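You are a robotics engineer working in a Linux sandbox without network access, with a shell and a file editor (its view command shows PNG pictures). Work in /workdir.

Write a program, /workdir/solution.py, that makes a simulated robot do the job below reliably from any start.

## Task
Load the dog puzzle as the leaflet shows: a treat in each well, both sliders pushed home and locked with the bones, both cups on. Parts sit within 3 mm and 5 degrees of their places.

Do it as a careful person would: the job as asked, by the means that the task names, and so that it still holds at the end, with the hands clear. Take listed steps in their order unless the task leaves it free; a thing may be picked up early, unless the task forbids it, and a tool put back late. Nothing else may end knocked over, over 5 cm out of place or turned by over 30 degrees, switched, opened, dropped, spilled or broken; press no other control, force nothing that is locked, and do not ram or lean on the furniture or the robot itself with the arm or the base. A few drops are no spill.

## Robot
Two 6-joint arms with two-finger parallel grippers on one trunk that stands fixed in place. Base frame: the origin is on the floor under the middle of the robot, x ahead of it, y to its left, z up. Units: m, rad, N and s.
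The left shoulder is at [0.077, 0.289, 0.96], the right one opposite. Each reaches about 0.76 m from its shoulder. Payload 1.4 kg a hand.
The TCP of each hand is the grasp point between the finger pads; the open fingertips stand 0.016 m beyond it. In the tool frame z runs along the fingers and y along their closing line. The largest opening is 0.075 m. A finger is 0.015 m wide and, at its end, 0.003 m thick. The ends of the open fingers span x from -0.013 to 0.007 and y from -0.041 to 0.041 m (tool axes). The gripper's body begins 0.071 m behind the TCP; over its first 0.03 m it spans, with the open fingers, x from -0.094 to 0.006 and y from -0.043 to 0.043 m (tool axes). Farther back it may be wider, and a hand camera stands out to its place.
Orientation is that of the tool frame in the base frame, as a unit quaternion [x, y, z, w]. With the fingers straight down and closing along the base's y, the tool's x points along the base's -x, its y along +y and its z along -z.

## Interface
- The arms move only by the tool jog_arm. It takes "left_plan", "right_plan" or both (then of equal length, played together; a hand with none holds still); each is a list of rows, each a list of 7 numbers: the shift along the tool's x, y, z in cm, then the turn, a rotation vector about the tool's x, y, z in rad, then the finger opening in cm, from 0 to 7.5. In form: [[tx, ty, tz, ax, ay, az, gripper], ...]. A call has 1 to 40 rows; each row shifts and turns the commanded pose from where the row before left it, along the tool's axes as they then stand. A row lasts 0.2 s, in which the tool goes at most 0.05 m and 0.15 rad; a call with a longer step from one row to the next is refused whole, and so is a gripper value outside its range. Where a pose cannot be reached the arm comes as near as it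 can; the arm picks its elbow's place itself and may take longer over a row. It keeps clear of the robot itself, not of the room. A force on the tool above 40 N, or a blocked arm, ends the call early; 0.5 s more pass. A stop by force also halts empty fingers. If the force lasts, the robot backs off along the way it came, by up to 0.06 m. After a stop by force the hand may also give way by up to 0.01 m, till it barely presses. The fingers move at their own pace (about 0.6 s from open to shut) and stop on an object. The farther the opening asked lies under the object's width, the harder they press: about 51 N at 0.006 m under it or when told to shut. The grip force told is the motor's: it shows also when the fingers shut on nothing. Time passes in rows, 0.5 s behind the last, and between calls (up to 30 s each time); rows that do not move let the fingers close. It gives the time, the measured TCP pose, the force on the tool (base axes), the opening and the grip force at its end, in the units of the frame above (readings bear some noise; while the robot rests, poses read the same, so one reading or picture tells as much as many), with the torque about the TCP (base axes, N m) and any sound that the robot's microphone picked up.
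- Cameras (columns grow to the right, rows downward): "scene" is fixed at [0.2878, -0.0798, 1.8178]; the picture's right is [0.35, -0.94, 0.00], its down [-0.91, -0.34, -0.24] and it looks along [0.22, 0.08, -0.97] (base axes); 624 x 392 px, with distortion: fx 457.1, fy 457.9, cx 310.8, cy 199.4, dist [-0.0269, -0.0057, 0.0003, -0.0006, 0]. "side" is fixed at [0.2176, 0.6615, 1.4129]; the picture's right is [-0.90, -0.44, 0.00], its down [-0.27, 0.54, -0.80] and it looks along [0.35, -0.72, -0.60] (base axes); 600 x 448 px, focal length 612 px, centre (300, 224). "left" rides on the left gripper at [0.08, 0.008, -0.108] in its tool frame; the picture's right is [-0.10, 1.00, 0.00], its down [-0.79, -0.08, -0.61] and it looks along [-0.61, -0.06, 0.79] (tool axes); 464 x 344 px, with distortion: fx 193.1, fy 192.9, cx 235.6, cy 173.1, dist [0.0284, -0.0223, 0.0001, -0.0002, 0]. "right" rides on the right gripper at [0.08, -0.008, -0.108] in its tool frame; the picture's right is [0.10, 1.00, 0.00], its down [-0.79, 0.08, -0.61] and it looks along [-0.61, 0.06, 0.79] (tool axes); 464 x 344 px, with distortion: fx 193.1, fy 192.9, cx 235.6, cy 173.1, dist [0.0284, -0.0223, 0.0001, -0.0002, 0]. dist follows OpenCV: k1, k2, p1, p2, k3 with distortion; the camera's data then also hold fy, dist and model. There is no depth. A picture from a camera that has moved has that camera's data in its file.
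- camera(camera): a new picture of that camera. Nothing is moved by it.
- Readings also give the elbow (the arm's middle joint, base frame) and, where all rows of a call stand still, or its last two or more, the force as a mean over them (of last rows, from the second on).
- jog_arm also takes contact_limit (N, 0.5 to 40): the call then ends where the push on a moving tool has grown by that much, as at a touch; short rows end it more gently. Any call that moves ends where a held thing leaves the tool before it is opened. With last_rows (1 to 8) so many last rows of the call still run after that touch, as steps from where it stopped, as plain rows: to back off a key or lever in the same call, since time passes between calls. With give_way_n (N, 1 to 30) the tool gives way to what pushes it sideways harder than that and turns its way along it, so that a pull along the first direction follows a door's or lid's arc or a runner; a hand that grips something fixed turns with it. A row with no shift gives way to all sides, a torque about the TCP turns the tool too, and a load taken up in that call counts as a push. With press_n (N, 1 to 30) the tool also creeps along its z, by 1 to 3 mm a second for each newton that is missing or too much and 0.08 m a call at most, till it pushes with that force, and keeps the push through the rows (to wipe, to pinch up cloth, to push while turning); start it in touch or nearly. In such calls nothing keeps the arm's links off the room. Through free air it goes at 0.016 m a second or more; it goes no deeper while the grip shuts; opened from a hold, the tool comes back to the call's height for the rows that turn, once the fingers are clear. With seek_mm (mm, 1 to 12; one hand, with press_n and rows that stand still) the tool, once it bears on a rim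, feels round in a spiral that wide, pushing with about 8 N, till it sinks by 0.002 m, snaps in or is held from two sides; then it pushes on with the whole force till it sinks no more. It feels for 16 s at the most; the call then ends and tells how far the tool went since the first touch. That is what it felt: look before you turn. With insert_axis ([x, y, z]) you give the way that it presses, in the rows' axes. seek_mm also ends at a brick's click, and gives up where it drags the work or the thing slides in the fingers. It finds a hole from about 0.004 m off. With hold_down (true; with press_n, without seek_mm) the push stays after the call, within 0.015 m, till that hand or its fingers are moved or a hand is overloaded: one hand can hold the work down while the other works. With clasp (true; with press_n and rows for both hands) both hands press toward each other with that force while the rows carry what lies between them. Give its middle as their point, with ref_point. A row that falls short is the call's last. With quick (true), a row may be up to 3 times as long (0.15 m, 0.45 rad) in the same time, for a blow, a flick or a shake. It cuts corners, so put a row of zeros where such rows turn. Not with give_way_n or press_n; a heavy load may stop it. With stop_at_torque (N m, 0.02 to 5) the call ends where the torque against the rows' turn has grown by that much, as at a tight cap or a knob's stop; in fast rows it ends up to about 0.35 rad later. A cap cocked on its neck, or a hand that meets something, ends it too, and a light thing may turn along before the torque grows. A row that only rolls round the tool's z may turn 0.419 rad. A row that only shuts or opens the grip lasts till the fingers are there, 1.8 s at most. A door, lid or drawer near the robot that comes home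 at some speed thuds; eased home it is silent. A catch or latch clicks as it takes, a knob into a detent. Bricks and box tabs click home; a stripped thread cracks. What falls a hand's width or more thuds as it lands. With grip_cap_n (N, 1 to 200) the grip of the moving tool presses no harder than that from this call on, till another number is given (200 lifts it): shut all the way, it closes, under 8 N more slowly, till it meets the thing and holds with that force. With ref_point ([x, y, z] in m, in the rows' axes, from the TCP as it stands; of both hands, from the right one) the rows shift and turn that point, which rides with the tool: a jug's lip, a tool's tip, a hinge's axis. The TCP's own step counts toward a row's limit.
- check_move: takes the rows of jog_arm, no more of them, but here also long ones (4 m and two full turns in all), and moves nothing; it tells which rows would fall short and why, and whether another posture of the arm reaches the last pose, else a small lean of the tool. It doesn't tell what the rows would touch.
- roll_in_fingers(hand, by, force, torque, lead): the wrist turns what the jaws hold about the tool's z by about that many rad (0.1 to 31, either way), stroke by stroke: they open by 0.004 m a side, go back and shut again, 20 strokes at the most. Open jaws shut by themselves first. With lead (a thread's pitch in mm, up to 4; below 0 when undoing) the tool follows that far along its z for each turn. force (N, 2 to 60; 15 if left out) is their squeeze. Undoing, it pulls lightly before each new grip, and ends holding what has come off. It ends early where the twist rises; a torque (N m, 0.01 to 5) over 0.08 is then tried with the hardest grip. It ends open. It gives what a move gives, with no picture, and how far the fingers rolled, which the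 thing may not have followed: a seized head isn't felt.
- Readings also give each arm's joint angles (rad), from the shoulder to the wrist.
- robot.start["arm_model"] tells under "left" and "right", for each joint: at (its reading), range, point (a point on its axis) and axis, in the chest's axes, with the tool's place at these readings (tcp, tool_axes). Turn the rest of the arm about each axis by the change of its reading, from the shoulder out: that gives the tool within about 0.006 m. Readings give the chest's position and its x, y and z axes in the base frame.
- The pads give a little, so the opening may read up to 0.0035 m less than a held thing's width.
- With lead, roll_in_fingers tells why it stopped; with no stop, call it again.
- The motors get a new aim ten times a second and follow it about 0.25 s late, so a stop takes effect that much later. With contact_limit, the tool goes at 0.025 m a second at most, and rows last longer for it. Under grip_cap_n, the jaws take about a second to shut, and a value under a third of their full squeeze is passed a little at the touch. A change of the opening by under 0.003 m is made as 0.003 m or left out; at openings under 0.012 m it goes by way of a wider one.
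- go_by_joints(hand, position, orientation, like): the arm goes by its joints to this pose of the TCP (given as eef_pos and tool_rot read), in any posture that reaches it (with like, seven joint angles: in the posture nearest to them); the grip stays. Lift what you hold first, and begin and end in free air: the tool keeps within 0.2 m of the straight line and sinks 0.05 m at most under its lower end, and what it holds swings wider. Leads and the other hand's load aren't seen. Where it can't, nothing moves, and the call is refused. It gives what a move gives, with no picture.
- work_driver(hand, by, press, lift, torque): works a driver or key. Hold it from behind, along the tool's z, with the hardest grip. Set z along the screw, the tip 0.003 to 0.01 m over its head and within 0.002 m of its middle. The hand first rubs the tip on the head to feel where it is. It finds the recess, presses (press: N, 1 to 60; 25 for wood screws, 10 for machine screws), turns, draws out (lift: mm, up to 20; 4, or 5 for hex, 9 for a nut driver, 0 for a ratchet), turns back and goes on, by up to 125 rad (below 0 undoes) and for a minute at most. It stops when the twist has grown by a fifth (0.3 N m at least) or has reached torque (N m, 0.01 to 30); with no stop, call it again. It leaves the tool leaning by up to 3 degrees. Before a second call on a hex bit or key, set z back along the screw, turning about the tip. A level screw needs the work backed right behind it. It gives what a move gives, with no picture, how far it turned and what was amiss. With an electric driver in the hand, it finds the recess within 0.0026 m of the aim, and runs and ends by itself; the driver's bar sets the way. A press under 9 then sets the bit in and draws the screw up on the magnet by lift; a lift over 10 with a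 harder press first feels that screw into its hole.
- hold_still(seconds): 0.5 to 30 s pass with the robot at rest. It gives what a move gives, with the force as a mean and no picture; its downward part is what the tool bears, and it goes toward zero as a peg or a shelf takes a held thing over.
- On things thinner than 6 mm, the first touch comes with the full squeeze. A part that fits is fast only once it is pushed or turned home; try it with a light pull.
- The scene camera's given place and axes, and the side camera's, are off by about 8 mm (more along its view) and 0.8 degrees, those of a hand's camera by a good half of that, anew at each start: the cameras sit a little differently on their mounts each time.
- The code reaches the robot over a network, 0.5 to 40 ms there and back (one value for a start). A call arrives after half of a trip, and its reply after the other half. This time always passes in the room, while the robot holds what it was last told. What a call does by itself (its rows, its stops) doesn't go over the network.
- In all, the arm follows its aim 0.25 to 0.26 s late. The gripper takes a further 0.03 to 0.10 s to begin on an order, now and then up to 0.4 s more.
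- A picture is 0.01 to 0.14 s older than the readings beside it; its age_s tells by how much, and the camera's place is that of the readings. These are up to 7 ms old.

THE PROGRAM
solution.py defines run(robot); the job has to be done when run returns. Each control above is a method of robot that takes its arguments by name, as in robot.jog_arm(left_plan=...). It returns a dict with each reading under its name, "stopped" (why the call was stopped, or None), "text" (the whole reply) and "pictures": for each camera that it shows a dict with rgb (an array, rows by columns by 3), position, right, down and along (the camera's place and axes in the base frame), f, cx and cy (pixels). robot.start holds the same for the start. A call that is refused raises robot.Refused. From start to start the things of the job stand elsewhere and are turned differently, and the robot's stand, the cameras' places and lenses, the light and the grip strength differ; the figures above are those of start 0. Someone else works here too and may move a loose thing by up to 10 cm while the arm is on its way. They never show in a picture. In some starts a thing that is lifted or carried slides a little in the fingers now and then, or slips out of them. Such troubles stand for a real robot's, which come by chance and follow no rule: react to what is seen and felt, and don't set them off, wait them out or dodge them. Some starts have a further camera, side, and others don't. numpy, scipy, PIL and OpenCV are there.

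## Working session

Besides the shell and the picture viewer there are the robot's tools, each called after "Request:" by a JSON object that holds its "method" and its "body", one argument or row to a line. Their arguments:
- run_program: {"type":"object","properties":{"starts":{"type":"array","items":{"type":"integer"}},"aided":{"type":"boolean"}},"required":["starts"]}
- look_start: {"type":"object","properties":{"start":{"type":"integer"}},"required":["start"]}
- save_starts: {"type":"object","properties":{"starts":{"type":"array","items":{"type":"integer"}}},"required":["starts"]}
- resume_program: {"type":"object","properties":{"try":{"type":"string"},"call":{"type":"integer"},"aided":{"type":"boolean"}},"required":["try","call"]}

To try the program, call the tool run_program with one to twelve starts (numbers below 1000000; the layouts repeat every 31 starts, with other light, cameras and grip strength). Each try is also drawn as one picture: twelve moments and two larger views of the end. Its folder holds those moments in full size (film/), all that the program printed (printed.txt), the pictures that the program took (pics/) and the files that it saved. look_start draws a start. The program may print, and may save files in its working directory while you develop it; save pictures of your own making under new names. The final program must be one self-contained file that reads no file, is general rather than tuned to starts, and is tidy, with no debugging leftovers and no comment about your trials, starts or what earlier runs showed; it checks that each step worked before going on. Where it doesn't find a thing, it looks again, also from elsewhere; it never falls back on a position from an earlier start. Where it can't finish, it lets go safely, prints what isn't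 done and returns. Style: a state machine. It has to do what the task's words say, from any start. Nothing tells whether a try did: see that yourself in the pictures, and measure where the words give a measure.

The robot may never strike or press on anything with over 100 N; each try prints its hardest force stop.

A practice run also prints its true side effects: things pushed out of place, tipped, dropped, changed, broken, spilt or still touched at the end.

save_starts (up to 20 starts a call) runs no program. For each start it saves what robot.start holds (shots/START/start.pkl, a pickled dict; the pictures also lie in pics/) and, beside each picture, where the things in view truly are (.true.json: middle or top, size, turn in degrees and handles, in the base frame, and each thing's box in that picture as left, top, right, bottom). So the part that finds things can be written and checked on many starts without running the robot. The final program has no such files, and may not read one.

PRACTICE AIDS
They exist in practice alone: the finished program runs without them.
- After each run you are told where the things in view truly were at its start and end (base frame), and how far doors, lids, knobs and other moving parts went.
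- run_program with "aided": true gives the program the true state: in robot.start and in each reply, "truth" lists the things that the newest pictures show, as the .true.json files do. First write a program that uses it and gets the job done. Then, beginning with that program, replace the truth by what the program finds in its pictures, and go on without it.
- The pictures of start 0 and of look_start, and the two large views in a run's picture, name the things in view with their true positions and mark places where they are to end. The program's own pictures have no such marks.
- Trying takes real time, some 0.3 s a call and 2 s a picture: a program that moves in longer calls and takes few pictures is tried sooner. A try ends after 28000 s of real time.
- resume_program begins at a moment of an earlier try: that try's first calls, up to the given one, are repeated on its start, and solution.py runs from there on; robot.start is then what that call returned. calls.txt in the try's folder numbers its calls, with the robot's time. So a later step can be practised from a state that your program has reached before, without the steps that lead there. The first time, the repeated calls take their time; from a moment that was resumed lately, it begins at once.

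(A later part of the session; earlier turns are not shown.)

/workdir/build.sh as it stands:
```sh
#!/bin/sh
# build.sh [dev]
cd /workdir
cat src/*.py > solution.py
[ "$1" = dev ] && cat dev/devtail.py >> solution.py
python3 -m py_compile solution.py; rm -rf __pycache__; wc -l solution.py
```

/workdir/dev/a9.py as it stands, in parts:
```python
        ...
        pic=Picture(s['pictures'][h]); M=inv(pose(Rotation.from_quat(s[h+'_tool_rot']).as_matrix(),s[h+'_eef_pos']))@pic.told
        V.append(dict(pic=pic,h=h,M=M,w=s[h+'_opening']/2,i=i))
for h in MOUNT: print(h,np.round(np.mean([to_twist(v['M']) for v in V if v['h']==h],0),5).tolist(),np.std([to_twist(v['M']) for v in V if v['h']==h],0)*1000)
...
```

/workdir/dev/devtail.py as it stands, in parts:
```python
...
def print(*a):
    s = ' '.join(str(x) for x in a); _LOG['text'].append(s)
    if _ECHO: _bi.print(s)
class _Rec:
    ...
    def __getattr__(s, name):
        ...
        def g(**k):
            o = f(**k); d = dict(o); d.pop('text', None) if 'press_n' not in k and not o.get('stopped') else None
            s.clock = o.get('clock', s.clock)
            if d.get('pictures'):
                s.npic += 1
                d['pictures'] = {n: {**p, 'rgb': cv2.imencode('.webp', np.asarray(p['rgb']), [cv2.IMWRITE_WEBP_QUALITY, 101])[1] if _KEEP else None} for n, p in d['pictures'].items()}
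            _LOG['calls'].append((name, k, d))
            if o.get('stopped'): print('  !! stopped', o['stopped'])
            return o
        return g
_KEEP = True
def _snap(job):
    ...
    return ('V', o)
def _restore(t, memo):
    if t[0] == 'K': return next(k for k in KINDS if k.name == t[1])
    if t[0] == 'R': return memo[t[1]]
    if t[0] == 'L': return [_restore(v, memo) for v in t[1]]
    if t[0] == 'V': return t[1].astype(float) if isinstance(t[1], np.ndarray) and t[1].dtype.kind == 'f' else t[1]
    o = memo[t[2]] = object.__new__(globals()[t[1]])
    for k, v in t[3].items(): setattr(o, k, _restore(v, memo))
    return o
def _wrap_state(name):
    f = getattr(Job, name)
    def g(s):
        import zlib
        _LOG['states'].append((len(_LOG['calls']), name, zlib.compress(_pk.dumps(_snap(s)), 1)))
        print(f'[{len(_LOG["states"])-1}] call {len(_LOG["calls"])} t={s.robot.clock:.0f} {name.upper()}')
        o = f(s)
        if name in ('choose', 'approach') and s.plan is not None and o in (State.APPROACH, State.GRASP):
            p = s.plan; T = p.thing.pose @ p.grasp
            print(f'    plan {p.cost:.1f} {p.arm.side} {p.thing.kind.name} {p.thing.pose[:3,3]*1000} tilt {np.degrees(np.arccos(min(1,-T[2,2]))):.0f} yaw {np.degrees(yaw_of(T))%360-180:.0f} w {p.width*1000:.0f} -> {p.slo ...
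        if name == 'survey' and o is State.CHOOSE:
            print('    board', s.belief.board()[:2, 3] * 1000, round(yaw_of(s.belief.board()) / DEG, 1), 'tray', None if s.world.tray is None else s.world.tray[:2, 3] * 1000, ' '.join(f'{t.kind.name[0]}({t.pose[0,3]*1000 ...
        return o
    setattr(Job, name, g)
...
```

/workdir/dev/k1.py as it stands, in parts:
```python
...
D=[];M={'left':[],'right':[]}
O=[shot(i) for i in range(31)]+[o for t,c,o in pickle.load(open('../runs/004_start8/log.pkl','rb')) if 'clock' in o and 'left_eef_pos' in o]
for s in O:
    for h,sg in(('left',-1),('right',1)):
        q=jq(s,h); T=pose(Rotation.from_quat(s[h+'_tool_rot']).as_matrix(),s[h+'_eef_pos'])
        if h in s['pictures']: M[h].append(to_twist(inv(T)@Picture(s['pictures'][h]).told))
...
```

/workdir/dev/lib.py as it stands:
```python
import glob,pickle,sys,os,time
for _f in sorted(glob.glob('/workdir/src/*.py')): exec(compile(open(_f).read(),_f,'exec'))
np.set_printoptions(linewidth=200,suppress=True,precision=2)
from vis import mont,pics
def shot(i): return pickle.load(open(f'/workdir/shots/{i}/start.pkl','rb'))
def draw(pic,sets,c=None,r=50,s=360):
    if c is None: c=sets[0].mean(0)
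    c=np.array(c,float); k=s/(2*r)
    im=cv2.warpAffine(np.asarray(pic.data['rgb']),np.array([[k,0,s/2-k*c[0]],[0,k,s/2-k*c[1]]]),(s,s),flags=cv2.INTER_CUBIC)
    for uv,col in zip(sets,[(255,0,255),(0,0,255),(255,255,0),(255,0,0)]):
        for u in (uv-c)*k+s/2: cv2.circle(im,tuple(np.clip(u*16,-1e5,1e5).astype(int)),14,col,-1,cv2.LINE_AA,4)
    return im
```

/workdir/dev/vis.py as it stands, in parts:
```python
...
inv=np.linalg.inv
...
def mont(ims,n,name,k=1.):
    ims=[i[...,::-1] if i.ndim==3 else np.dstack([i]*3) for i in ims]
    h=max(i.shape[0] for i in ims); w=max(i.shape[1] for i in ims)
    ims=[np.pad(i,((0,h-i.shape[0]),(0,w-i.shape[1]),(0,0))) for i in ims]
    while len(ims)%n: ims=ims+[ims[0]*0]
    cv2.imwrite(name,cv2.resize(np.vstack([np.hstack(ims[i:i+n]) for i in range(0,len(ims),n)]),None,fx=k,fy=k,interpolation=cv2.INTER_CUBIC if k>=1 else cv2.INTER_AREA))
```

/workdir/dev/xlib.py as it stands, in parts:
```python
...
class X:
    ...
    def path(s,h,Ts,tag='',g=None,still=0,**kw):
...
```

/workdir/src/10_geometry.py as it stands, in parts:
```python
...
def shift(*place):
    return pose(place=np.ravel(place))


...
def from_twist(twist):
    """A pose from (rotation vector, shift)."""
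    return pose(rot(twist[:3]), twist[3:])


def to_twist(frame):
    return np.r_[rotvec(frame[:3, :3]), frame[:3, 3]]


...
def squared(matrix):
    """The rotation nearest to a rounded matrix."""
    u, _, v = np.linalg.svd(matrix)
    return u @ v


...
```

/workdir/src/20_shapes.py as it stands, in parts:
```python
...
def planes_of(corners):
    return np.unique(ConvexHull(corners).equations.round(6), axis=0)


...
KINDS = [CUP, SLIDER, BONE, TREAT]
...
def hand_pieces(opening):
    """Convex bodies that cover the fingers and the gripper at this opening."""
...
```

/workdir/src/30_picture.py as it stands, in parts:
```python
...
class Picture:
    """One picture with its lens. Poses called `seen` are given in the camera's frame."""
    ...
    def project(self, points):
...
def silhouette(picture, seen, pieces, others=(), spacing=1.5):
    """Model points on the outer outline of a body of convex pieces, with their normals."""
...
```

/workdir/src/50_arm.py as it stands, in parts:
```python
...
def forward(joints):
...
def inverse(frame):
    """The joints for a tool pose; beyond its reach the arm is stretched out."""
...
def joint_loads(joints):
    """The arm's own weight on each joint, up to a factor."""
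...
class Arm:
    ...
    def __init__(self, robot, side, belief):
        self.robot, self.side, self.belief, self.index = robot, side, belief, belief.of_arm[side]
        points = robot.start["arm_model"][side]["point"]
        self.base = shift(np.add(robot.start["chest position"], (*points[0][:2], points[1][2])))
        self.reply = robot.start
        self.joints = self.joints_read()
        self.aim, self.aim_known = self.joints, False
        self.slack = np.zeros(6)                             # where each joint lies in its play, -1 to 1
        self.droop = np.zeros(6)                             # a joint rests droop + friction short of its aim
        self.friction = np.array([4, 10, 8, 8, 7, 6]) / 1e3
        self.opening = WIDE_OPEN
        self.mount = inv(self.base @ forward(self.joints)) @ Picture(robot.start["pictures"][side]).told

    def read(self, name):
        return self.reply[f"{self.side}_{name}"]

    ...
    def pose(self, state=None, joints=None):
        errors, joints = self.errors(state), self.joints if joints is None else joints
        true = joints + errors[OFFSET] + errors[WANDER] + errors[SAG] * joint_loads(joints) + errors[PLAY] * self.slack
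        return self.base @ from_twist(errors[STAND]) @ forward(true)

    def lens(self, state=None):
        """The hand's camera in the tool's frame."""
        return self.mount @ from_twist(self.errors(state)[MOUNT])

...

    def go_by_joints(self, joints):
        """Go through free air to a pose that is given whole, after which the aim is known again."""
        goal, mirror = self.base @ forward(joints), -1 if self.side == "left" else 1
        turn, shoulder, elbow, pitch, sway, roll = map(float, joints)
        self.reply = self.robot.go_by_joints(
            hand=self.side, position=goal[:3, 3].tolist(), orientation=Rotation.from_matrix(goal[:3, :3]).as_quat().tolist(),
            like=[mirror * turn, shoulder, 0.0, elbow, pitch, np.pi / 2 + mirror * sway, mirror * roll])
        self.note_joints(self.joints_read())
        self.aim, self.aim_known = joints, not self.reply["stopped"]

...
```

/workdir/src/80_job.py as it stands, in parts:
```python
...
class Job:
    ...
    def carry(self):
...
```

```bash
cd /workdir
ls -la runs/006_start8 runs/006_start8/pics | head -30; du -sh runs/006_start8; head -c 9000 runs/006_start8/log.txt
```

```text
runs/006_start8:
total 18020
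drwxr-xr-x 4 agent agent     4096 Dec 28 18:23 .
drwxr-xr-x 8 agent agent     4096 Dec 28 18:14 ..
-rw-r--r-- 1 agent agent     3499 Jan  1  1970 calls.txt
drwxr-xr-x 2 agent agent     4096 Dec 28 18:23 film
-rw-r--r-- 1 agent agent  1712007 Jan  1  1970 film.png
-rw-r--r-- 1 agent agent 16613445 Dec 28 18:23 log.pkl
-rw-r--r-- 1 agent agent    19996 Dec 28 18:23 log.txt
drwxr-xr-x 2 agent agent     4096 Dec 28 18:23 pics
-rw-r--r-- 1 agent agent      175 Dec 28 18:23 printed.txt
-rw-r--r-- 1 agent agent    76327 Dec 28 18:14 solution.py

runs/006_start8/pics:
total 21784
drwxr-xr-x 2 agent agent   4096 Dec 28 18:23 .
drwxr-xr-x 4 agent agent   4096 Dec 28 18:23 ..
-rw-r--r-- 1 agent agent    276 Jan  1  1970 000_left.json
-rw-r--r-- 1 agent agent 230238 Jan  1  1970 000_left.png
-rw-r--r-- 1 agent agent    277 Jan  1  1970 000_right.json
-rw-r--r-- 1 agent agent 249493 Jan  1  1970 000_right.png
-rw-r--r-- 1 agent agent    277 Jan  1  1970 000_scene.json
-rw-r--r-- 1 agent agent 364431 Jan  1  1970 000_scene.png
-rw-r--r-- 1 agent agent    197 Jan  1  1970 000_side.json
-rw-r--r-- 1 agent agent 519368 Jan  1  1970 000_side.png
-rw-r--r-- 1 agent agent    278 Jan  1  1970 006_scene.json
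-rw-r--r-- 1 agent agent 353750 Jan  1  1970 006_scene.png
-rw-r--r-- 1 agent agent    278 Jan  1  1970 009_right.json
-rw-r--r-- 1 agent agent 269337 Jan  1  1970 009_right.png
-rw-r--r-- 1 agent agent    280 Jan  1  1970 011_right.json
43M	runs/006_start8
[0] call 0 t=0 SURVEY
    move l to [279.  434.2 951.2] err [-1.2 -0.4  0.6] 0.18deg F [1.5, 0.2, 0.5] op 75.1
    move r to [ 279.  -434.4  951.2] err [-0.6 -1.8 -0.6] 0.58deg F [1.0, -0.3, 0.6] op 75.1
[1] call 5 t=10 CALIBRATE
    move r to [396.1  53.  931.8] err [-2.3  0.9 -0.9] 0.57deg F [-0.9, -2.3, -1.2] op 75.1
    pic 6 board 667 0.88 jump 2.69deg 13.2mm BOARD MOVED 3
    move r to [371.6  71.1 888.8] err [-0.8 -0.1 -6.1] 0.61deg F [4.6, 4.8, 1.9] op 75.1
    pic 8 board 522 0.91 jump 1.15deg 2.5mm
    move r to [456.4 120.4 889. ] err [ 0.4 -0.5 -1.2] 0.26deg F [-2.2, -1.9, -0.9] op 75.1
    pic 10 board 562 0.95 jump 0.39deg 1.6mm
    move r to [411.8  32.8 888.8] err [-1.6 -3.  -1.5] 0.77deg F [2.3, 1.6, 0.5] op 75.1
    pic 12 board 674 0.93 jump 0.54deg 1.3mm
    move r to [363.5  22.5 864. ] err [-3.9 -3.2 -3.9] 1.10deg F [1.2, 0.5, 0.5] op 75.1
    pic 14 board 277 0.87 jump 0.20deg 1.3mm
    move r to [ 271.4 -434.1  956. ] err [-5.2 -0.1  0.7] 0.52deg F [0.1, 0.0, -0.4] op 75.1
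    move l to [492.7 120.  931.8] err [-1.2 -0.6 -1.3] 0.41deg F [-6.4, 1.6, -2.3] op 75.1
    pic 17 board 532 0.98 jump 0.57deg 10.3mm
    move l to [486.8 153.5 888.8] err [ 1.7 -0.1  1.6] 0.67deg F [0.3, -1.4, 0.4] op 75.1
    pic 19 board 536 0.98 jump 0.19deg 2.6mm
    move l to [488.5 121.  889. ] err [-1.  -1.5 -0. ] 0.25deg F [1.6, -0.5, -0.6] op 75.1
    pic 21 board 360 0.90 jump 0.20deg 1.7mm
    move l to [463.6 102.2 888.8] err [ 0.1 -0.9  0.3] 0.42deg F [-0.2, 0.2, 0.1] op 75.1
    pic 23 board 443 0.97 jump 0.56deg 0.5mm
    move l to [473.3 128.  864. ] err [ 1.1  1.3 -0.7] 0.38deg F [2.9, -1.9, -0.1] op 75.1
    pic 25 board 573 0.97 jump 0.15deg 1.4mm
    move l to [278.3 428.7 954.1] err [-1.3  0.4 -0.9] 0.45deg F [0.1, 0.0, -1.1] op 75.1
[2] call 27 t=77 SURVEY
    board [464.1 132. ] -88.5 tray [ 495. -180.] s(487,-248)0.97 s(489,-114)0.96 b(628,-158)0.87 b(476,-179)0.78 c(556,-120)0.72 c(550,-250)0.66 t(422,-104)0.87 t(420,-206)0.86 t(420,-155)0.84 b(726,-414)0.43 b(673,-168)0.43 b(724,-376)0.39 b(662,-67)0.39 b(660,-126)0.37 t(740,-46)0.65 t(300,-93)0.62 t(761,99)0.61 t(737,-163)0.61
[3] call 28 t=77 CHOOSE
    plan 2.5 right treat [ 420.  -155.2  744. ] tilt 7 yaw -30 w 23 -> right treat in cup well 
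[4] call 28 t=77 APPROACH
    move r to [ 416.8 -153.4  829.5] err [-0.4 -0.4 -0.7] 0.18deg F [-1.0, 0.0, -0.2] op 38.9
    pic 29 no board
    plan 1.9 right treat [ 421.9 -159.   744. ] tilt 7 yaw -30 w 23 -> right treat in cup well 
[5] call 30 t=86 GRASP
    move r to [ 418.7 -157.2  764.3] err [-2.3 -2.  -2.1] 0.42deg F [-1.5, -0.2, 0.9] op 38.9
    pic 31 no board
    move r to [ 417.6 -155.3  762.8] err [ 2.2 -0.4  0.5] 0.45deg F [2.6, 1.0, -1.0] op 38.9
    pic 33 no board
    move r to [ 418.4 -156.2  762.8] err [-0.5 -1.1 -0.6] 0.60deg F [1.0, 0.1, 0.1] op 38.9
    pic 36 no board
[6] call 37 t=93 CARRY
    move r to [418.9  40.1 820.2] err [ 0.1  0.6 -0.2] 0.15deg F [-2.7, -1.1, -1.4] op 20.5
    pic 38 board 383 0.91 jump 0.07deg 1.5mm
[7] call 39 t=102 INSERT
    move r to [418.2  37.8 791.1] err [ 0.1 -1.2 -0.8] 0.40deg F [-4.2, -2.4, -0.3] op 20.5
    pic 40 board 329 0.87 jump 0.11deg 1.9mm
ready [-0.4 -1.1  0.1] [0.4 0.6 0.5]
    move r to [417.6  37.7 791. ] err [-0.2  0.5  1.9] 0.49deg F [-3.4, -3.1, -0.4] op 20.5
    pic 42 board 334 0.88 jump 0.29deg 1.0mm
ready [-0.3  0.6 -0.1] [-0.7  0.2  2.1]
[8] call 43 t=104 RELEASE
    move r to [418.   37.7 835.1] err [0.8 0.  4.7] 0.74deg F [1.0, 1.6, 0.6] op 29.4
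[9] call 45 t=107 INSPECT
    pic 45 board 450 0.90 jump 0.10deg 0.8mm
placed right treat in cup well 47 0.71 [-0.9  3.9 -0. ] [-3.7  0.4  2.8]
[10] call 46 t=107 CHOOSE
    plan 2.9 left treat [300.  -92.8 740. ] tilt 0 yaw -60 w 23 -> left treat in channel well 
[11] call 46 t=107 APPROACH
    move r to [ 271.2 -431.9  954.1] err [ 0.6 -1.6  3.2] 0.26deg F [1.4, 0.2, 2.3] op 29.4
    move l to [298.7 -90.6 829. ] err [2.2 1.6 1. ] 0.39deg F [-1.3, 0.9, -0.3] op 38.9
    pic 48 no board
    plan 1.5 left treat [294.5 -98.6 740. ] tilt 0 yaw -60 w 23 -> left treat in channel well 
[12] call 49 t=124 GRASP
    move l to [293.3 -96.5 759.9] err [-0.7  1.6 -2.6] 0.31deg F [1.5, -1.8, 1.2] op 38.9
    pic 50 no board
    move l to [294.6 -95.6 758.4] err [ 1.8  3.4 -0.7] 0.45deg F [-0.7, 2.0, -0.9] op 38.9
    pic 52 no board
    move l to [294.  -96.4 758.4] err [-0.1 -0.2  3.7] 0.51deg F [2.1, -2.7, -1.4] op 38.9
    pic 54 no board
    move l to [294.1 -95.8 758.4] err [-1.5 -0.3 -0.8] 0.32deg F [3.2, -6.2, -1.0] op 38.9
    pic 57 no board
[13] call 58 t=132 CARRY
    move l to [503.6 242.3 819.8] err [-3.3  1.8 -5.8] 1.06deg F [-4.9, -0.1, -0.4] op 20.5
    pic 59 board 440 0.96 jump 0.30deg 1.8mm
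[14] call 60 t=138 INSERT
    move l to [504.4 243.3 791.2] err [-1.  -0.3 -1.2] 0.57deg F [-2.4, -0.3, 0.8] op 20.5
    pic 61 board 400 0.96 jump 0.20deg 1.1mm
ready [-1.3 -0.2 -0.3] [-1.6 -0.5 -0.5]
    move l to [504.2 243.9 791.8] err [ 0.2 -1.2 -1.3] 0.26deg F [-5.0, 1.0, 0.4] op 20.5
    pic 63 board 381 0.94 jump 0.25deg 0.4mm
ready [-1.1 -0.   0.2] [-0.7 -2.  -1.6]
    move l to [504.2 243.9 792.4] err [1.  0.5 0.6] 0.35deg F [-0.8, 0.1, -0.2] op 20.5
    pic 65 board 387 0.95 jump 0.16deg 0.4mm
ready [ 0.1 -0.  -0.1] [ 1.2 -1.5 -0.2]
    move l to [503.7 244.1 793.3] err [-1.2  0.7  1.7] 0.23deg F [-2.3, 0.9, -0.7] op 20.5
    pic 67 board 398 0.96 jump 0.12deg 0.3mm
ready [-0.2 -0.1  0.1] [0.1 1.1 1.2]
[15] call 68 t=142 RELEASE
    move l to [503.9 244.5 835.1] err [2.5 0.5 5.9] 0.61deg F [-1.5, -0.7, -1.9] op 29.7
[16] call 70 t=144 INSPECT
    pic 70 board 502 0.91 jump 0.26deg 0.7mm
placed left treat in channel well 40 0.63 [-1.3  0.2  0. ] [-1.  -4.5 -1.2]
[17] call 71 t=144 CHOOSE
    plan 2.2 left treat [322.5 -30.4 740. ] tilt 7 yaw -0 w 23 -> left treat in cup well 
[18] call 71 t=144 APPROACH
    move l to [321.2 -30.4 829.9] err [ 0.7 -2.5  4.4] 0.40deg F [1.0, -0.8, -0.6] op 38.6
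    pic 72 board 230 0.86 jump 0.54deg 3.1mm
    plan 2.2 left treat [346.7 -19.6 740. ] tilt 7 yaw -110 w 23 -> left treat in cup well 
[19] call 73 t=149 APPROACH
    move l to [347.2 -18.3 829.9] err [-1.7 -3.   2.3] 0.61deg F [1.9, -2.6, -0.3] op 38.6
    pic 74 no board
[20] call 75 t=157 SURVEY
    move l to [275.4 427.8 952.2] err [0.7 0.5 1.4] 0.44deg F [0.5, 0.8, 0.5] op 38.6
    board [464.8 132.5] -88.8 tray [ 495. -180.] s(487,-248)0.97 s(489,-114)0.96 b(628,-158)0.87 b(476,-179)0.78 c(556,-120)0.72 c(550,-250)0.66 t(420,-206)0.87 t(422,-104)0.84 b(673,-168)0.44 b(724,-378)0.44 b(662,-67)0.39 b(660,-126)0.37 b(726,-416)0.37 t(740,-46)0.65 t(761,99)0.61 t(737,-163)0.60
[21] call 77 t=165 CHOOSE
    plan 3.3 left treat [ 421.6 -104.   744. ] tilt 7 yaw -160 w 23 -> left treat in cup well 
[22] call 77 t=165 APPROACH
    move l to [ 422.8 -103.5  829.9] err [-0.4 -0.   1.5] 0.26deg F [-1.0, 2.0, 0.8] op 38.6
    pic 79 board 118 0.77 jump 0.73deg 2.9mm
    plan 2.5 left treat [ 421.9 -102.7  744. ] tilt 7 yaw 70 w 23 -> left treat in cup well 
[23] call 80 t=185 APPROACH
    move l to [ 421.5 -104.   829.9] err [ 0.3 -1.8  3.1] 0.76deg F [-5.7, 4.6, -0.8] op 38.6
    pic 82 no board
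    plan 3.0 left treat [ 420.7 -106.   744. ] tilt 21 yaw -50 w 23 -> right treat in channel well 
[24] call 83 t=199 APPROACH
    move l to [ 417.  -101.6  829.7] err [-2.3 -0.2  0.2] 0.14deg F [0.8, -1.4, -0.4] op 38.6
    pic 84 no board
    plan 2.5 left treat [ 421.1 -105.2  744. ] tilt 7 yaw 70 w 23 -> left treat in cup well 
[25] call 85 t=207 APPROACH
    move l to [ 420.7 -106.4  829.9] err [-1.7  2.  -4.6] 0.67deg F [-4.0, 3.2, 0.5] op 38.6
    pic 86 no board
    plan 3.0 left treat [ 420.3 -106.7  744. ] tilt 21 yaw -50 w 23 -> right treat in channel well 
[26] call 87 t=215 APPROACH
    move l to [ 416.6 -102.3  829.7] err [-0.8 -0.4  2.1] 0.31deg F [1.0, 0.5, -0.7] op 38.6
    pic 88 no board
    plan 2.5 left treat [ 420.6 -105.5  744. ] tilt 7 yaw 70 w 23 -> left treat in cup well 
[27] call 89 t=224 APPROACH
    move l to [ 420.1 -106.8  829.9] err [-0.3  1.3 -0.7] 0.27deg F [-3.9, 3.3, 0.1] op 38.6
    pic 90 no board
    plan 3.0 left treat [ 420.8 -106.4  744. ] tilt 21 yaw -50 w 23 -> right treat in channel well 
[28] call 91 t=231 APPROACH
    move l to [ 417.1 -102.   829.7] err [-2.9 -0.4  0.9] 0.25deg F [0.7, -0.3, 0.0] op 38.6
    pic 92 no board
    plan 2.5 left treat [ 420.5 -104.8  744. ] tilt 7 yaw 70 w 23 -> left treat in cup well 
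[29] call 93 t=239 APPROACH
    move l to [ 420.  -106.   829.9] err [ 0.9 -0.7  0.5] 0.36deg F [0.3, 0.3, 0.1] op 38.6
    pic 94 no board
    plan 3.0 left treat [ 420.4 -106.3  744. ] tilt 21 yaw -50 w 23 -> right treat in channel well 
[30] call 95 t=247 APPROACH
    move l to [ 416.8 -101.9  829.7] err [-1.5 -1.3  1.4] 0.32deg F [0.8, -0.9, -0.3] op 38.6
    pic 96 no board
    plan 2.7 left treat [ 420.  -104.2  744. ] tilt 7 yaw 70 w 23 -> left treat in cup well 
[31] call 97 t=255 APPROACH
    move l to [ 419.5 -105.5  829.9] err [ 0.3  1.1 -0.1] 
```

```bash
cd /workdir; sed -i 's/^_KEEP = True/_KEEP = False/' dev/devtail.py; cat >> dev/lib.py <<'E'
import zlib
_t=open('/workdir/dev/devtail.py').read()
exec(_t[_t.index('def _restore'):_t.index('def _wrap_state')])
class Run:
    def __init__(s,name):
        s.dir=glob.glob(f'/workdir/runs/{name}*')[0]; s.L=pickle.load(open(s.dir+'/log.pkl','rb')); s.calls=s.L['calls']; s.fits=s.L['fits']
        idx=[i for i,c in enumerate(s.calls) if c[0]=='camera']
        files=[f for f in sorted(glob.glob(s.dir+'/pics/*.png'),key=lambda f:int(os.path.basename(f).split('_')[0])) if not os.path.basename(f).startswith('000')]
        s.files=dict(zip(idx,files[-len(idx):])); s.idx=idx
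    def cam(s,i): return s.calls[i][1]['camera']
    def data(s,i):
        p=dict(s.calls[i][2]['pictures'][s.cam(i)]); p['rgb']=cv2.imread(s.files[i])[...,::-1].copy(); return p
    def job(s,k): return _restore(pickle.loads(zlib.decompress(s.L['states'][k][2])),{})
    def job_after(s,i): return s.job(next((k for k,x in enumerate(s.L['states']) if x[0]>i),len(s.L['states'])-1))
    def reply(s,i): return next(c[2] for c in s.calls[i::-1] if c[0]!='camera')
    def pic(s,i):
        p=Picture(s.data(i)); j=s.job_after(i); c=s.cam(i)
        if c in('left','right'):
            a=j.arms[c=='right']; a.joints=inverse(inv(a.base)@p.told@inv(a.mount)); p.camera=a.pose()@a.lens(); p.lens=a.lens()
            F=[f for f in s.fits if f[0]==i and f[1]!='fingers' and f[1]!='board']
            if F: p.camera=F[-1][6]
            p.blockers=[planes_of(x)@a.lens() for x in hand_pieces(s.reply(i)[c+'_opening'])]
        elif j.scene_camera is not None and c=='scene': p.camera=j.scene_camera
        return p
    def show(s,i,kinds=None,c=None,r=None,size=464,last=False):
        p=s.pic(i); K={k.name:k for k in KINDS}; sets=[]
        F=[f for f in s.fits if f[0]==i and f[1] in K and (kinds is None or f[1] in kinds)]
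        if last: F=F[-1:]
        for f in F:
            k=K[f[1]]; pts=np.vstack([k.rims[::2,:3],silhouette(p,f[3],k.pieces)[0][::3]]); sets.append((p.project(carry(f[3],pts)),f))
        if r: im=draw(p,[np.vstack([x for x,f in sets])] if sets else [],c if c is not None else sets[-1][0].mean(0) if sets else (235,190),r,size)
        else:
            im=p.data['rgb'].copy()
            for uv,f in sets:
                for u in uv: cv2.circle(im,tuple(np.clip(u*16,-1e5,1e5).astype(int)),8,(255,0,255),-1,cv2.LINE_AA,4)
                cv2.putText(im,f'{f[1][0]}{f[5]:.2f}',tuple(np.clip(uv.max(0),0,999).astype(int)),0,.35,(255,255,0))
        cv2.putText(im,f'{i}'+(f' {sets[-1][1][4]} {sets[-1][1][5]:.2f}' if r and sets else ''),(3,14),0,.5,(255,255,255),1,cv2.LINE_AA); return im
    def motions(s):
        out=[]; aim={}; base={h:shift(.06,y,.96) for h,y in(('left',.3),('right',-.3))}; q={}
        rd=lambda o,h: inverse(inv(base[h])@pose(Rotation.from_quat(o[h+'_tool_rot']).as_matrix(),o[h+'_eef_pos']))
        for i,(n,k,o) in enumerate(s.calls):
            if n=='go_by_joints':
                h=k['hand']; aim[h]=pose(Rotation.from_quat(k['orientation']).as_matrix(),k['position']); q[h]=rd(o,h)
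            if n=='jog_arm':
                h='left' if 'left_plan' in k else 'right'
                if h not in aim: continue
                A=[inverse(inv(base[h])@aim[h])]
                for r in k[h+'_plan']: aim[h]=aim[h]@from_twist(np.r_[r[3:6],np.array(r[:3])/100]); A.append(inverse(inv(base[h])@aim[h]))
                out.append((i,h,np.array(A),q[h],rd(o,h),o)); q[h]=rd(o,h)
                if o['stopped'] or 'press_n' in k: del aim[h]
        return out
E
cd dev; python3 - <<'E'
from lib import *
R=Run('006'); np.set_printoptions(precision=0)
for i,h,A,q0,q1,o in R.motions()[:48]:
    f=lambda v:' '.join(f'{x*1000:4.0f}' for x in v)
    print(f'{i:3d}',h[0],f'{len(A)-1:2d} last',f(A[-1]-A[-2]),'| dq',f(np.clip(q1-q0,-.099,.099)),'| lag',f(A[-1]-q1))
mont([R.show(i) for i in (29,33,36,40,45,72,79,82,84)],3,'../v/a.png',1.2)
E
```

```text
  1 l 23 last    0    0    0    0    0    0 | dq   99  -99   99  -99    8   99 | lag    2   -4    4   -9    4    3
  3 r 15 last    0    0    0    0    0    0 | dq  -99  -99   99  -99   17  -99 | lag   -3  -10    6   -4   -2   -1
  5 r 36 last    0    0   -0    0    0    0 | dq   99   99  -99   99  -20   12 | lag    2   10  -11    6    1    1
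  7 r 19 last    0    0    0    0    0    0 | dq   99   44   99  -33  -99  -99 | lag    4    0    2   -2   -3   -3
  9 r 32 last   -0    0   -0    0   -0   -0 | dq  -53   99  -99  -99   99   99 | lag   -2    4    1    1   -7   -6
 11 r 18 last    0   -0    0    0    0    0 | dq  -99  -99   99   99  -79   99 | lag    0   -8    1    2   -2    7
 13 r 20 last    0    0    0    0    0    0 | dq   45   61   30   25  -99  -99 | lag    4   10  -15    9   -4   -1
 15 r 31 last    0    0    0    0    0    0 | dq  -99  -99   99  -99   99   76 | lag    4    0    1   -1    5   11
 16 l 27 last    0    0    0    0    0    0 | dq  -99   99  -99   52   -9   -9 | lag   -1    6   -6    3   -4   -3
 18 l 18 last   -0   -0    0    0   -0    0 | dq   99  -15   99  -41  -99  -99 | lag    3   -4    5    1   -7   -3
 20 l 20 last    0    0    0    0    0    0 | dq  -47  -99   99  -99   99   99 | lag   -0   -9    8   -8    7    6
 22 l 18 last   -0    0    0    0    0   -0 | dq  -99   99  -99   99  -78   99 | lag   -2    8   -4    4   -9   -0
 24 l 19 last    0    0    0    0    0    0 | dq   53   99  -99   99  -99  -99 | lag   -1   11  -14   13   -7   -4
 26 l 29 last    0    0    0    0    0    0 | dq   99  -99   99  -99   99   53 | lag   -2  -12    8    5    2   -0
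 28 r 19 last    0    0    0    0    0    0 | dq   99   99  -99  -99   46   99 | lag    4    8   -8    7    5    6
 30 r  8 last   -0   13    5  -18    0   -0 | dq  -18   99   93  -99   -8  -13 | lag   -0    9   -1   -4   -4   -4
 32 r  1 last   19    1  -15   -0   17   20 | dq   12    0  -10   -5    9   12 | lag    6   10   -6    0    5    4
 34 r  1 last  -16    2   -0   13  -17  -17 | dq  -10    7   -6   13  -12  -15 | lag    0    4   -1    1   -1    2
 35 r  1 last    0    0    0    0    0    0 | dq   -2    3   -1    2   -1   -2 | lag    2    1    0   -1   -0    4
 37 r 39 last    0   -0    0   -0    0    0 | dq   99   99  -99   99  -99  -99 | lag   -2    3   -3    2   -2    1
 39 r  4 last   -3   -8   46  -48   -8   -2 | dq  -15  -48   99  -99  -32   -9 | lag    0  -16   12  -17   -3   -1
 41 r  1 last   15   41  -53   50   28   13 | dq   13   10  -24   23   24    5 | lag    3   16  -17   10    1    6
 43 r  1 last    0    0    0    0    0    0 | dq    1    1   -2    0    0    1 | lag    2   14  -15   10    1    6
 44 r  4 last   -0   -0    0   -0    0    0 | dq   -8  -51  -96   99   -1   -8 | lag    0    4  -24   13    2    5
 46 r 37 last   -0   -0    0    0    0    0 | dq  -99  -99   99   35   99   99 | lag    0  -18   25   -6   -1    6
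 47 l 38 last    0    0    0    0    0    0 | dq  -99   99  -99   99  -17   40 | lag    0   16  -15   12   -2   -2
 49 l  9 last   -0    8    7  -16    0   -0 | dq  -24   86   99  -99   10  -28 | lag   -5   11   -5   -0    5   -4
 51 l  1 last   16  -21    0    0  -17   17 | dq   12   -2   -5    4   -8   17 | lag   -1   -9    0   -4   -5   -4
 53 l  1 last  -15    0   -8    2   18  -17 | dq  -11   -8    3   -3   11  -15 | lag   -6   -0  -10    1    2   -5
 55 l  1 last   -0   23   -1    0  -16   11 | dq   -5    5    8  -10  -13    2 | lag   -1   18  -19   11   -2    3
 56 l  1 last    0    0    0    0    0    0 | dq    1    3   -2   -0   -2    3 | lag   -2   14  -17   11   -0   -0
 58 l 23 last    0    0    0    0    0    0 | dq   99  -99   38   99   -4  -99 | lag   -2    4  -16    4   -1   -6
 60 l  3 last    3   29  -23    4    2    3 | dq    1   92  -73   16   14   17 | lag    1    9   -6    4   -0   -2
 62 l  1 last    2   40  -76   59  -12  -10 | dq    0   43  -77   57   -3   -8 | lag    2    6   -4    6   -9   -4
 64 l  1 last    0   21  -45   39   -5    9 | dq    0   17  -42   36  -11    4 | lag    2   10   -7    9   -3    1
 66 l  1 last   -0  -35   31  -21    9   -8 | dq    2  -20   31  -10    4   -2 | lag    0   -5   -7   -2    2   -5
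 68 l  1 last    0    0    0    0    0    0 | dq   -0   -2   -8    2   -1   -2 | lag    0   -3    1   -3    2   -3
 69 l  4 last    0    0    0    0    0    0 | dq    1  -21  -99   99    1    1 | lag   -0   -6   18   -7    2   -4
 71 l 19 last    0    0   -0    0    0    0 | dq  -99  -99   99  -99   95  -99 | lag    1   -9   18  -16    4   -2
 73 l 27 last    0    0    0    0    0    0 | dq  -99  -23   44  -51  -99   99 | lag   -1    0  -10    2   -2    3
 75 l 34 last    0    0    0    0    0    0 | dq   99  -99   99  -10   99  -99 | lag    1   -6   -1    6    3    1
 77 l 40 last  -30    8    1   -7   -2   35 | dq  -99   99   47  -99  -90   99 | lag   -4   12   -4   -1   -5    5
 78 l 36 last    0   -0    0   -0    0    0 | dq  -99   99  -99   99  -28   99 | lag    2   17  -16   11    0    4
 80 l 40 last    4   -1    3   -2    4  -69 | dq   99  -59   99  -70   99  -99 | lag    2   12  -26   16    3   -2
 81 l 17 last    0    0    0    0    0    0 | dq   66  -14   40  -21   73  -99 | lag    1    6  -23   11   -1   -3
 83 l 31 last    0    0    0    0    0    0 | dq  -99  -99   99  -99  -99   99 | lag   -1    3  -25   11   -1    5
 85 l 31 last    0    0   -0    0    0    0 | dq   99   99  -99   99   99  -99 | lag    0    9  -23   12   -0   -6
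 87 l 31 last    0   -0    0   -0    0    0 | dq  -99  -99   99  -99  -99   99 | lag   -5    1  -14    4   -8    2
```

View /workdir/v/a.png

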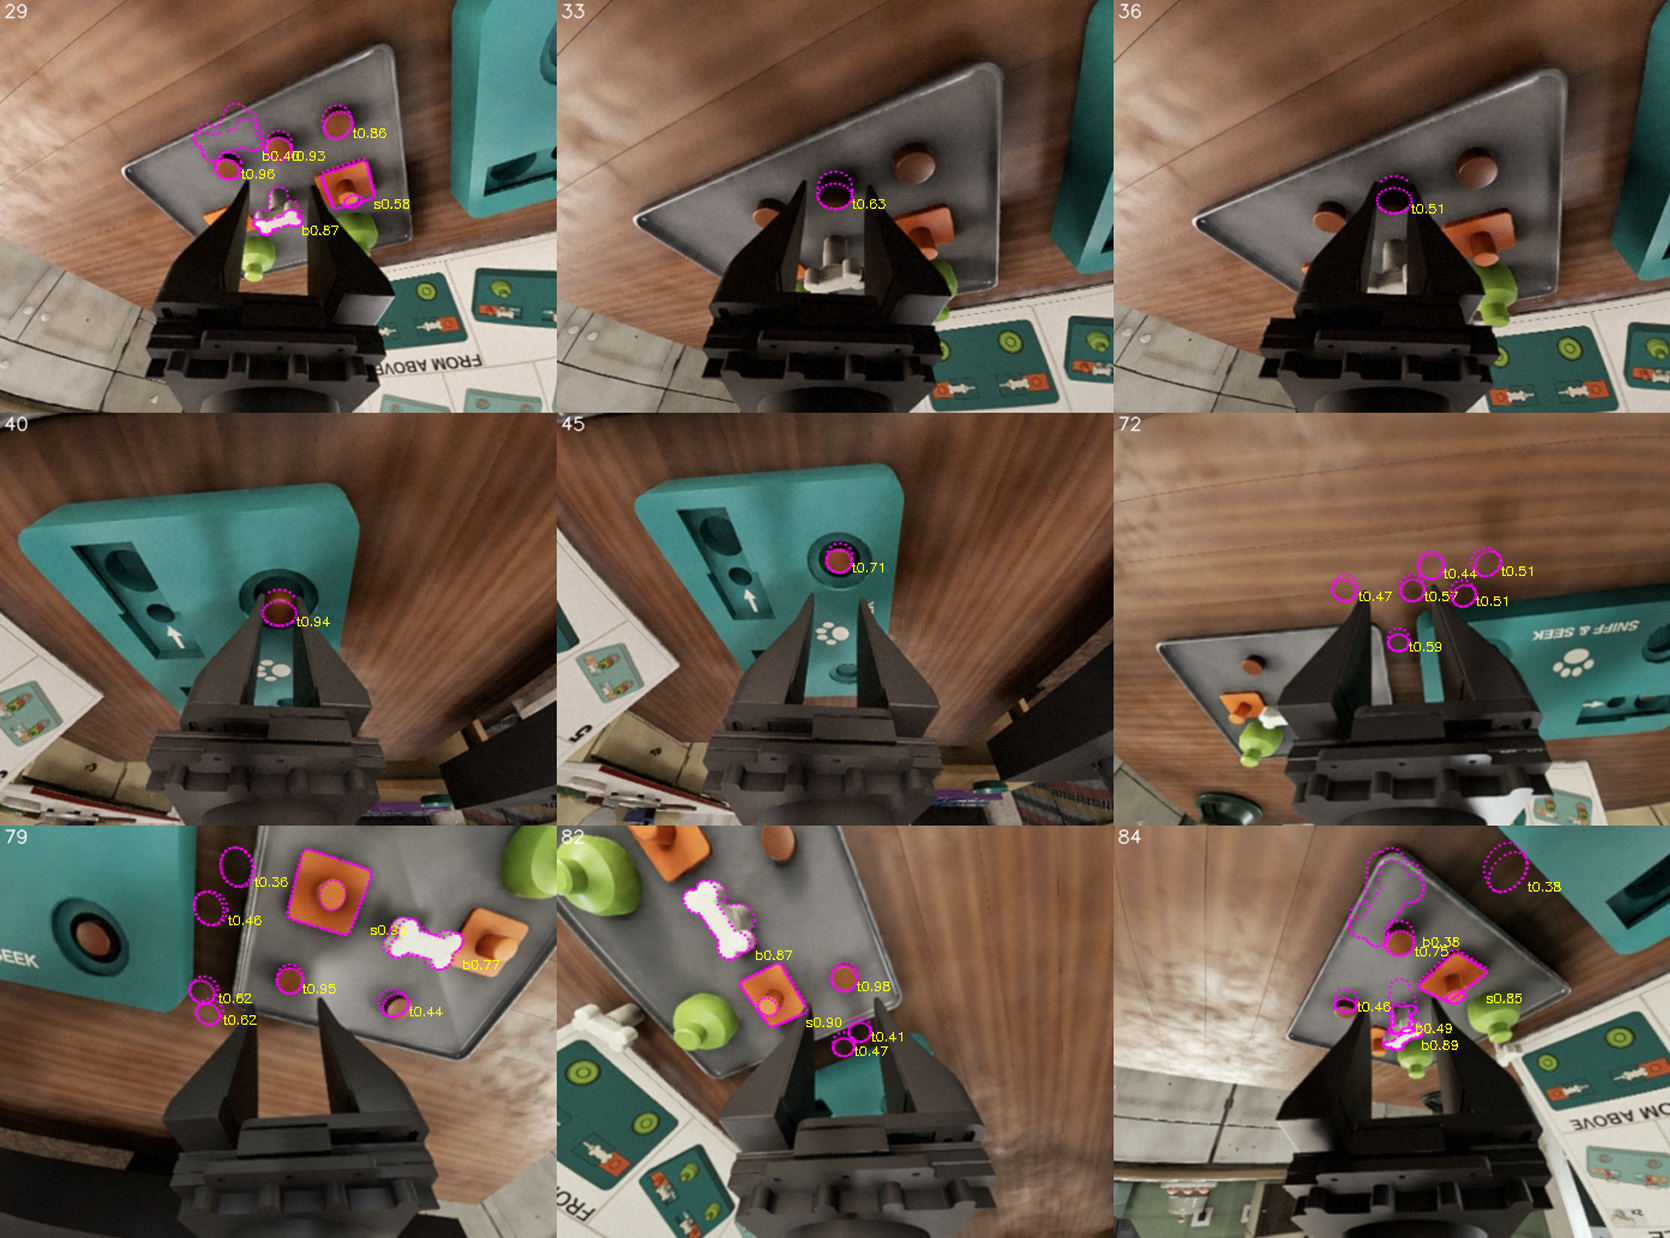

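```bash
cd /workdir/dev; cat > m1.py <<'E'
from lib import *
from scipy.optimize import least_squares
R=Run(sys.argv[1]); M=R.motions(); J=R.job(2)
D=[]
for i,h,A,q0,q1,o in M:
    if i+1<len(R.calls) and R.calls[i+1][0]=='camera' and R.cam(i+1)==h:
        a=J.arms[h=='right']; p=R.calls[i+1][2]['pictures'][h]; told=pose(squared(np.c_[p['right'],p['down'],p['along']]),p['position'])
        q=inverse(inv(a.base)@told@inv(a.mount)); s=-1 if h=='left' else 1; u=np.array(o[h+'_joint angles'])[[0,1,3,4,5,6]]; u=np.array([s*u[0],u[1],u[2],u[3],s*(u[4]-np.pi/2),s*u[5]])
        D.append(np.r_[q-q1,u-q1,(forward(q)-forward(q1))[:3,3]])
D=np.array(D)*1000; print('pic-reply',D.mean(0),D.std(0))
for h in('left','right'):
    m=[x for x in M if x[1]==h]
    for j in range(6):
        def res(p):
            out=[]
            for i,_,A,q0,q1,o in m:
                q=q0[j]; L=joint_loads(A[-1])[j]; L0=joint_loads(m[0][2][-1])[j]
                for a in A[:,j]: 
                    c=a-p[0]-p[2]*(L-L0); q=np.clip(q,c-abs(p[1]),c+abs(p[1]))
                out.append(q1[j]-q)
            return np.array(out)*1000
        r=min((least_squares(res,[0,b,0],x_scale=.003,loss='soft_l1') for b in(.002,.008,.02)),key=lambda r:r.cost); print(h,j,len(m),r.x*1000,'rms',r.fun.std().round(1), (r.fun[:16]).round().astype(int))
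E
python3 m1.py 006
```

```text
pic-reply [-0.11 -2.46  3.28 -1.46  0.91  0.13  0.02 -0.14  0.36 -0.28  0.03 -0.21 -0.3  -0.16  0.38] [ 1.01  5.58 11.55  5.96  0.86  1.24  0.67  1.63  2.93  2.3   0.91  1.04  0.7   0.63  0.26]
left 0 80 [-1.68  1.77  0.  ] rms 2.2 [-2 -2 -3 -3 -2  1  3  0  1  2  3 -3  1  2  0 -2]
left 1 80 [ 0.37  7.32 12.2 ] rms 5.8 [-3  7  3  7  6  3  5 -1  4  9  0 -3  0 10  6  9]
left 2 80 [ -14.      4.62 -311.59] rms 12.5 [-13 -16 -16 -24 -16  -2 -17   0   2  -5  -1   8   5  11  -6  -8]
left 3 80 [ 7.05  6.74 21.3 ] rms 8.2 [  9  13   1  16  10  -2   9   0  -2   4  -1 -10   0  -6   7   5]
left 4 80 [-1.47  3.33  3.8 ] rms 2.5 [-2 -1  2 -5  4  3  0 -3 -3  0  0 -3 -2 -3  2  4]
left 5 80 [-1.03  3.69  0.  ] rms 3.4 [ 0 -2 -1 -4  3 -1  3  5 -1  6  1  0  3  1  5  0]
right 0 21 [1.89 2.01 0.  ] rms 2.1 [ 3  1  0  2  0  0 -4  0  0 -2 -1 -2  2  0  1  1]
right 1 21 [-2.71  8.67  6.82] rms 5.7 [ -1   0   9   6   0  -1 -12   0   0  -1   4   3   7   8  -6  -4]
right 2 21 [-1.97  3.86 35.61] rms 9.4 [ -4   5   0  -5   1  16   1   1   0  -2  -6  -1  -3 -10  11   9]
right 3 21 [ 1.08  3.88 -7.99] rms 5.2 [ 1 -2 -1  1  2 -3  6 -3  1 -3  4  2  3 14 -5 -5]
right 4 21 [-0.88  2.13  3.01] rms 2.2 [ 3 -4  0  4 -1  1 -4 -4  1 -3 -2 -1 -1  0  0  0]
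right 5 21 [2.26 3.44 0.  ] rms 2.8 [ 0  4  2  5 -1  0 -5  0  3  2 -3 -2 -2  0  0  0]
```

```bash
cd /workdir/dev; cat > m2.py <<'E'
from lib import *
R=Run(sys.argv[1]); J=R.job(2)
def U(o,h):
    s=-1 if h=='left' else 1; u=np.array(o[h+'_joint angles'])[[0,1,3,4,5,6]]; return np.array([s*u[0],u[1],u[2],u[3],s*(u[4]-np.pi/2),s*u[5]])
for a in J.arms:
    h=a.side; D=[]; E=[]
    for i in R.idx:
        if R.cam(i)!=h: continue
        o=R.reply(i); p=R.calls[i][2]['pictures'][h]; told=pose(squared(np.c_[p['right'],p['down'],p['along']]),p['position'])
        rd=pose(Rotation.from_quat(o[h+'_tool_rot']).as_matrix(),o[h+'_eef_pos'])
        D.append(np.r_[to_twist(inv(rd)@told@inv(a.mount)),to_twist(inv(a.base@forward(U(o,h)))@told@inv(a.mount)),U(o,h)[2]/1000])
    D=np.array(D)*1000; print(h,to_twist(a.mount)*1000,'\n',D.mean(0),'\n',D.std(0)); print(D[:14])
# idle arm readings
print(np.array([U(c[2],'right') for c in R.calls[47:70] if c[0]!='camera'])*1000)
E
python3 m2.py 006
```

```text
left [-496.14 -546.96 1601.71   80.65    6.91 -107.14] 
 [ 0.66 -0.46  0.42 -0.43  0.38 -0.09  0.7  -0.39  0.58 -0.52  0.42 -0.32  0.88] 
 [0.98 1.19 0.73 0.56 0.77 0.19 1.05 1.2  0.96 0.54 0.76 0.32 0.17]
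[[ 1.16 -2.45 -0.16 -0.46 -0.   -0.15  1.74  1.05  0.33 -0.11  0.02  0.19  0.98]
 [ 0.02 -0.64 -0.05  0.54  1.06 -0.52  0.84  0.37  1.39  0.24  1.1  -0.92  1.18]
 [ 0.63 -1.14  0.23 -0.01 -0.03 -0.47  1.08 -0.17 -0.36 -0.06  0.3  -0.63  1.61]
 [ 0.25 -1.94 -0.14 -1.73  0.   -0.28  0.27 -1.2   1.32 -1.52  0.21 -0.43  1.19]
 [-0.47  1.26  0.94 -0.22 -0.31  0.01  1.18 -0.97  0.21 -0.4   0.17 -0.3   0.81]
 [ 0.96 -1.27  1.07 -1.06 -0.41 -0.17  1.32 -0.47 -0.11 -1.06  0.26  0.1   0.82]
 [ 1.89 -0.43  1.88 -1.13 -0.41 -0.26  1.2  -0.81 -0.98 -1.    0.01 -0.54  0.94]
 [ 0.72 -0.76  0.57 -1.33 -0.57 -0.2   1.46  0.4   0.32 -0.85 -0.1   0.06  0.94]
 [ 1.1  -0.71  1.11 -1.22 -0.65 -0.01  1.6  -0.99  0.17 -1.13 -0.54 -0.5   0.94]
 [ 0.92 -1.03  1.4  -0.93 -0.53 -0.25  1.36  0.98  1.72 -0.58 -0.67  0.04  0.95]
 [ 1.48  0.82  1.22 -0.15 -0.05 -0.1   1.92 -1.05 -0.69 -0.5   0.21 -0.6   0.98]
 [ 0.42 -0.81  0.25  0.12  0.08 -0.08  0.24  1.89  1.25  0.34  0.06  0.21  0.92]
 [-0.04 -0.83 -0.68  0.08  0.19 -0.23  1.64 -1.43  0.24 -0.42 -0.06 -0.64  0.84]
 [ 2.35 -0.32  1.15 -0.43  0.38  0.    0.04 -1.16  1.76 -0.64  0.35 -0.75  0.8 ]]
right [-531.69 -483.77 1415.83   80.19   -8.39 -107.52] 
 [-0.49 -0.71 -0.32 -0.17  0.55 -0.28 -0.56 -0.96  0.07 -0.25  0.53 -0.42  1.22] 
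 [0.53 1.42 0.78 0.51 0.49 0.18 1.21 0.91 0.77 0.4  0.55 0.29 0.44]
[[ 0.07 -0.58 -0.54  0.03  0.87 -0.33 -0.64 -1.23  0.29 -0.22  0.79 -0.72  0.78]
 [-1.3   0.86 -0.6  -0.03  1.38 -0.06 -2.57 -0.17  1.13 -0.28  1.45 -0.2   0.9 ]
 [-0.83  0.13 -0.66  0.18  0.65 -0.73  0.33 -1.74 -0.92 -0.37  0.46 -0.99  0.69]
 [-0.12 -1.12 -0.36 -0.23  0.04 -0.03 -0.78 -1.91 -0.05 -0.2   0.39 -1.05  0.91]
 [ 0.05  0.13 -1.29  0.38  0.64 -0.01 -0.63  0.22 -0.36  0.43  0.66 -0.21  0.94]
 [-0.42 -1.87 -1.17 -0.45  0.06 -0.31  1.99 -0.22  0.07 -0.55 -0.48  0.07  1.67]
 [-0.48 -2.49 -0.23 -0.37  0.01 -0.3  -0.12 -1.89 -0.31 -0.08  0.39 -0.25  1.76]
 [ 0.69 -0.2  -0.36 -0.21 -0.13 -0.39  1.2  -1.08  1.15 -0.34 -0.57 -0.27  1.75]
 [-1.42 -2.99  0.68 -0.21  0.11 -0.32  0.79 -1.46  0.53 -0.33  0.01 -0.37  1.75]
 [-0.86 -0.31 -0.29  0.16  0.86 -0.11 -0.36 -0.11  0.17  0.12  0.75 -0.24  0.78]
 [-0.68  0.66  0.1   0.14  1.19 -0.26 -1.17 -1.22  0.08 -0.23  0.83 -0.39  0.99]
 [-0.94  1.09  0.49  0.22  1.01 -0.41 -2.13  0.77  0.28  0.27  1.32 -0.32  0.97]
 [-0.48  1.19  1.69  0.47  1.17 -0.31 -1.43 -0.47 -1.14 -0.02  1.05 -0.34  0.87]
 [-0.44 -2.8  -1.3  -1.26  0.22 -0.47 -1.32 -1.15 -1.26 -0.58  0.45 -0.61  1.76]]
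[[-553.     5.  1883.  1115.     5.2    0. ]
 [-553.     5.  1883.  1115.     5.2    0. ]
 [-553.     3.  1883.  1115.     5.2    0. ]
 [-553.     3.  1883.  1115.     5.2    0. ]
 [-553.     3.  1883.  1115.     5.2    0. ]
 [-553.     3.  1883.  1115.     5.2    0. ]
 [-553.     3.  1883.  1115.     5.2    0. ]
 [-553.     3.  1883.  1115.     5.2    0. ]
 [-553.     3.  1883.  1115.     5.2    0. ]
 [-553.     3.  1883.  1115.     5.2    0. ]
 [-553.     3.  1883.  1115.     5.2    0. ]
 [-553.     3.  1883.  1115.     5.2    0. ]
 [-553.     3.  1885.  1115.     5.2    0. ]]
```

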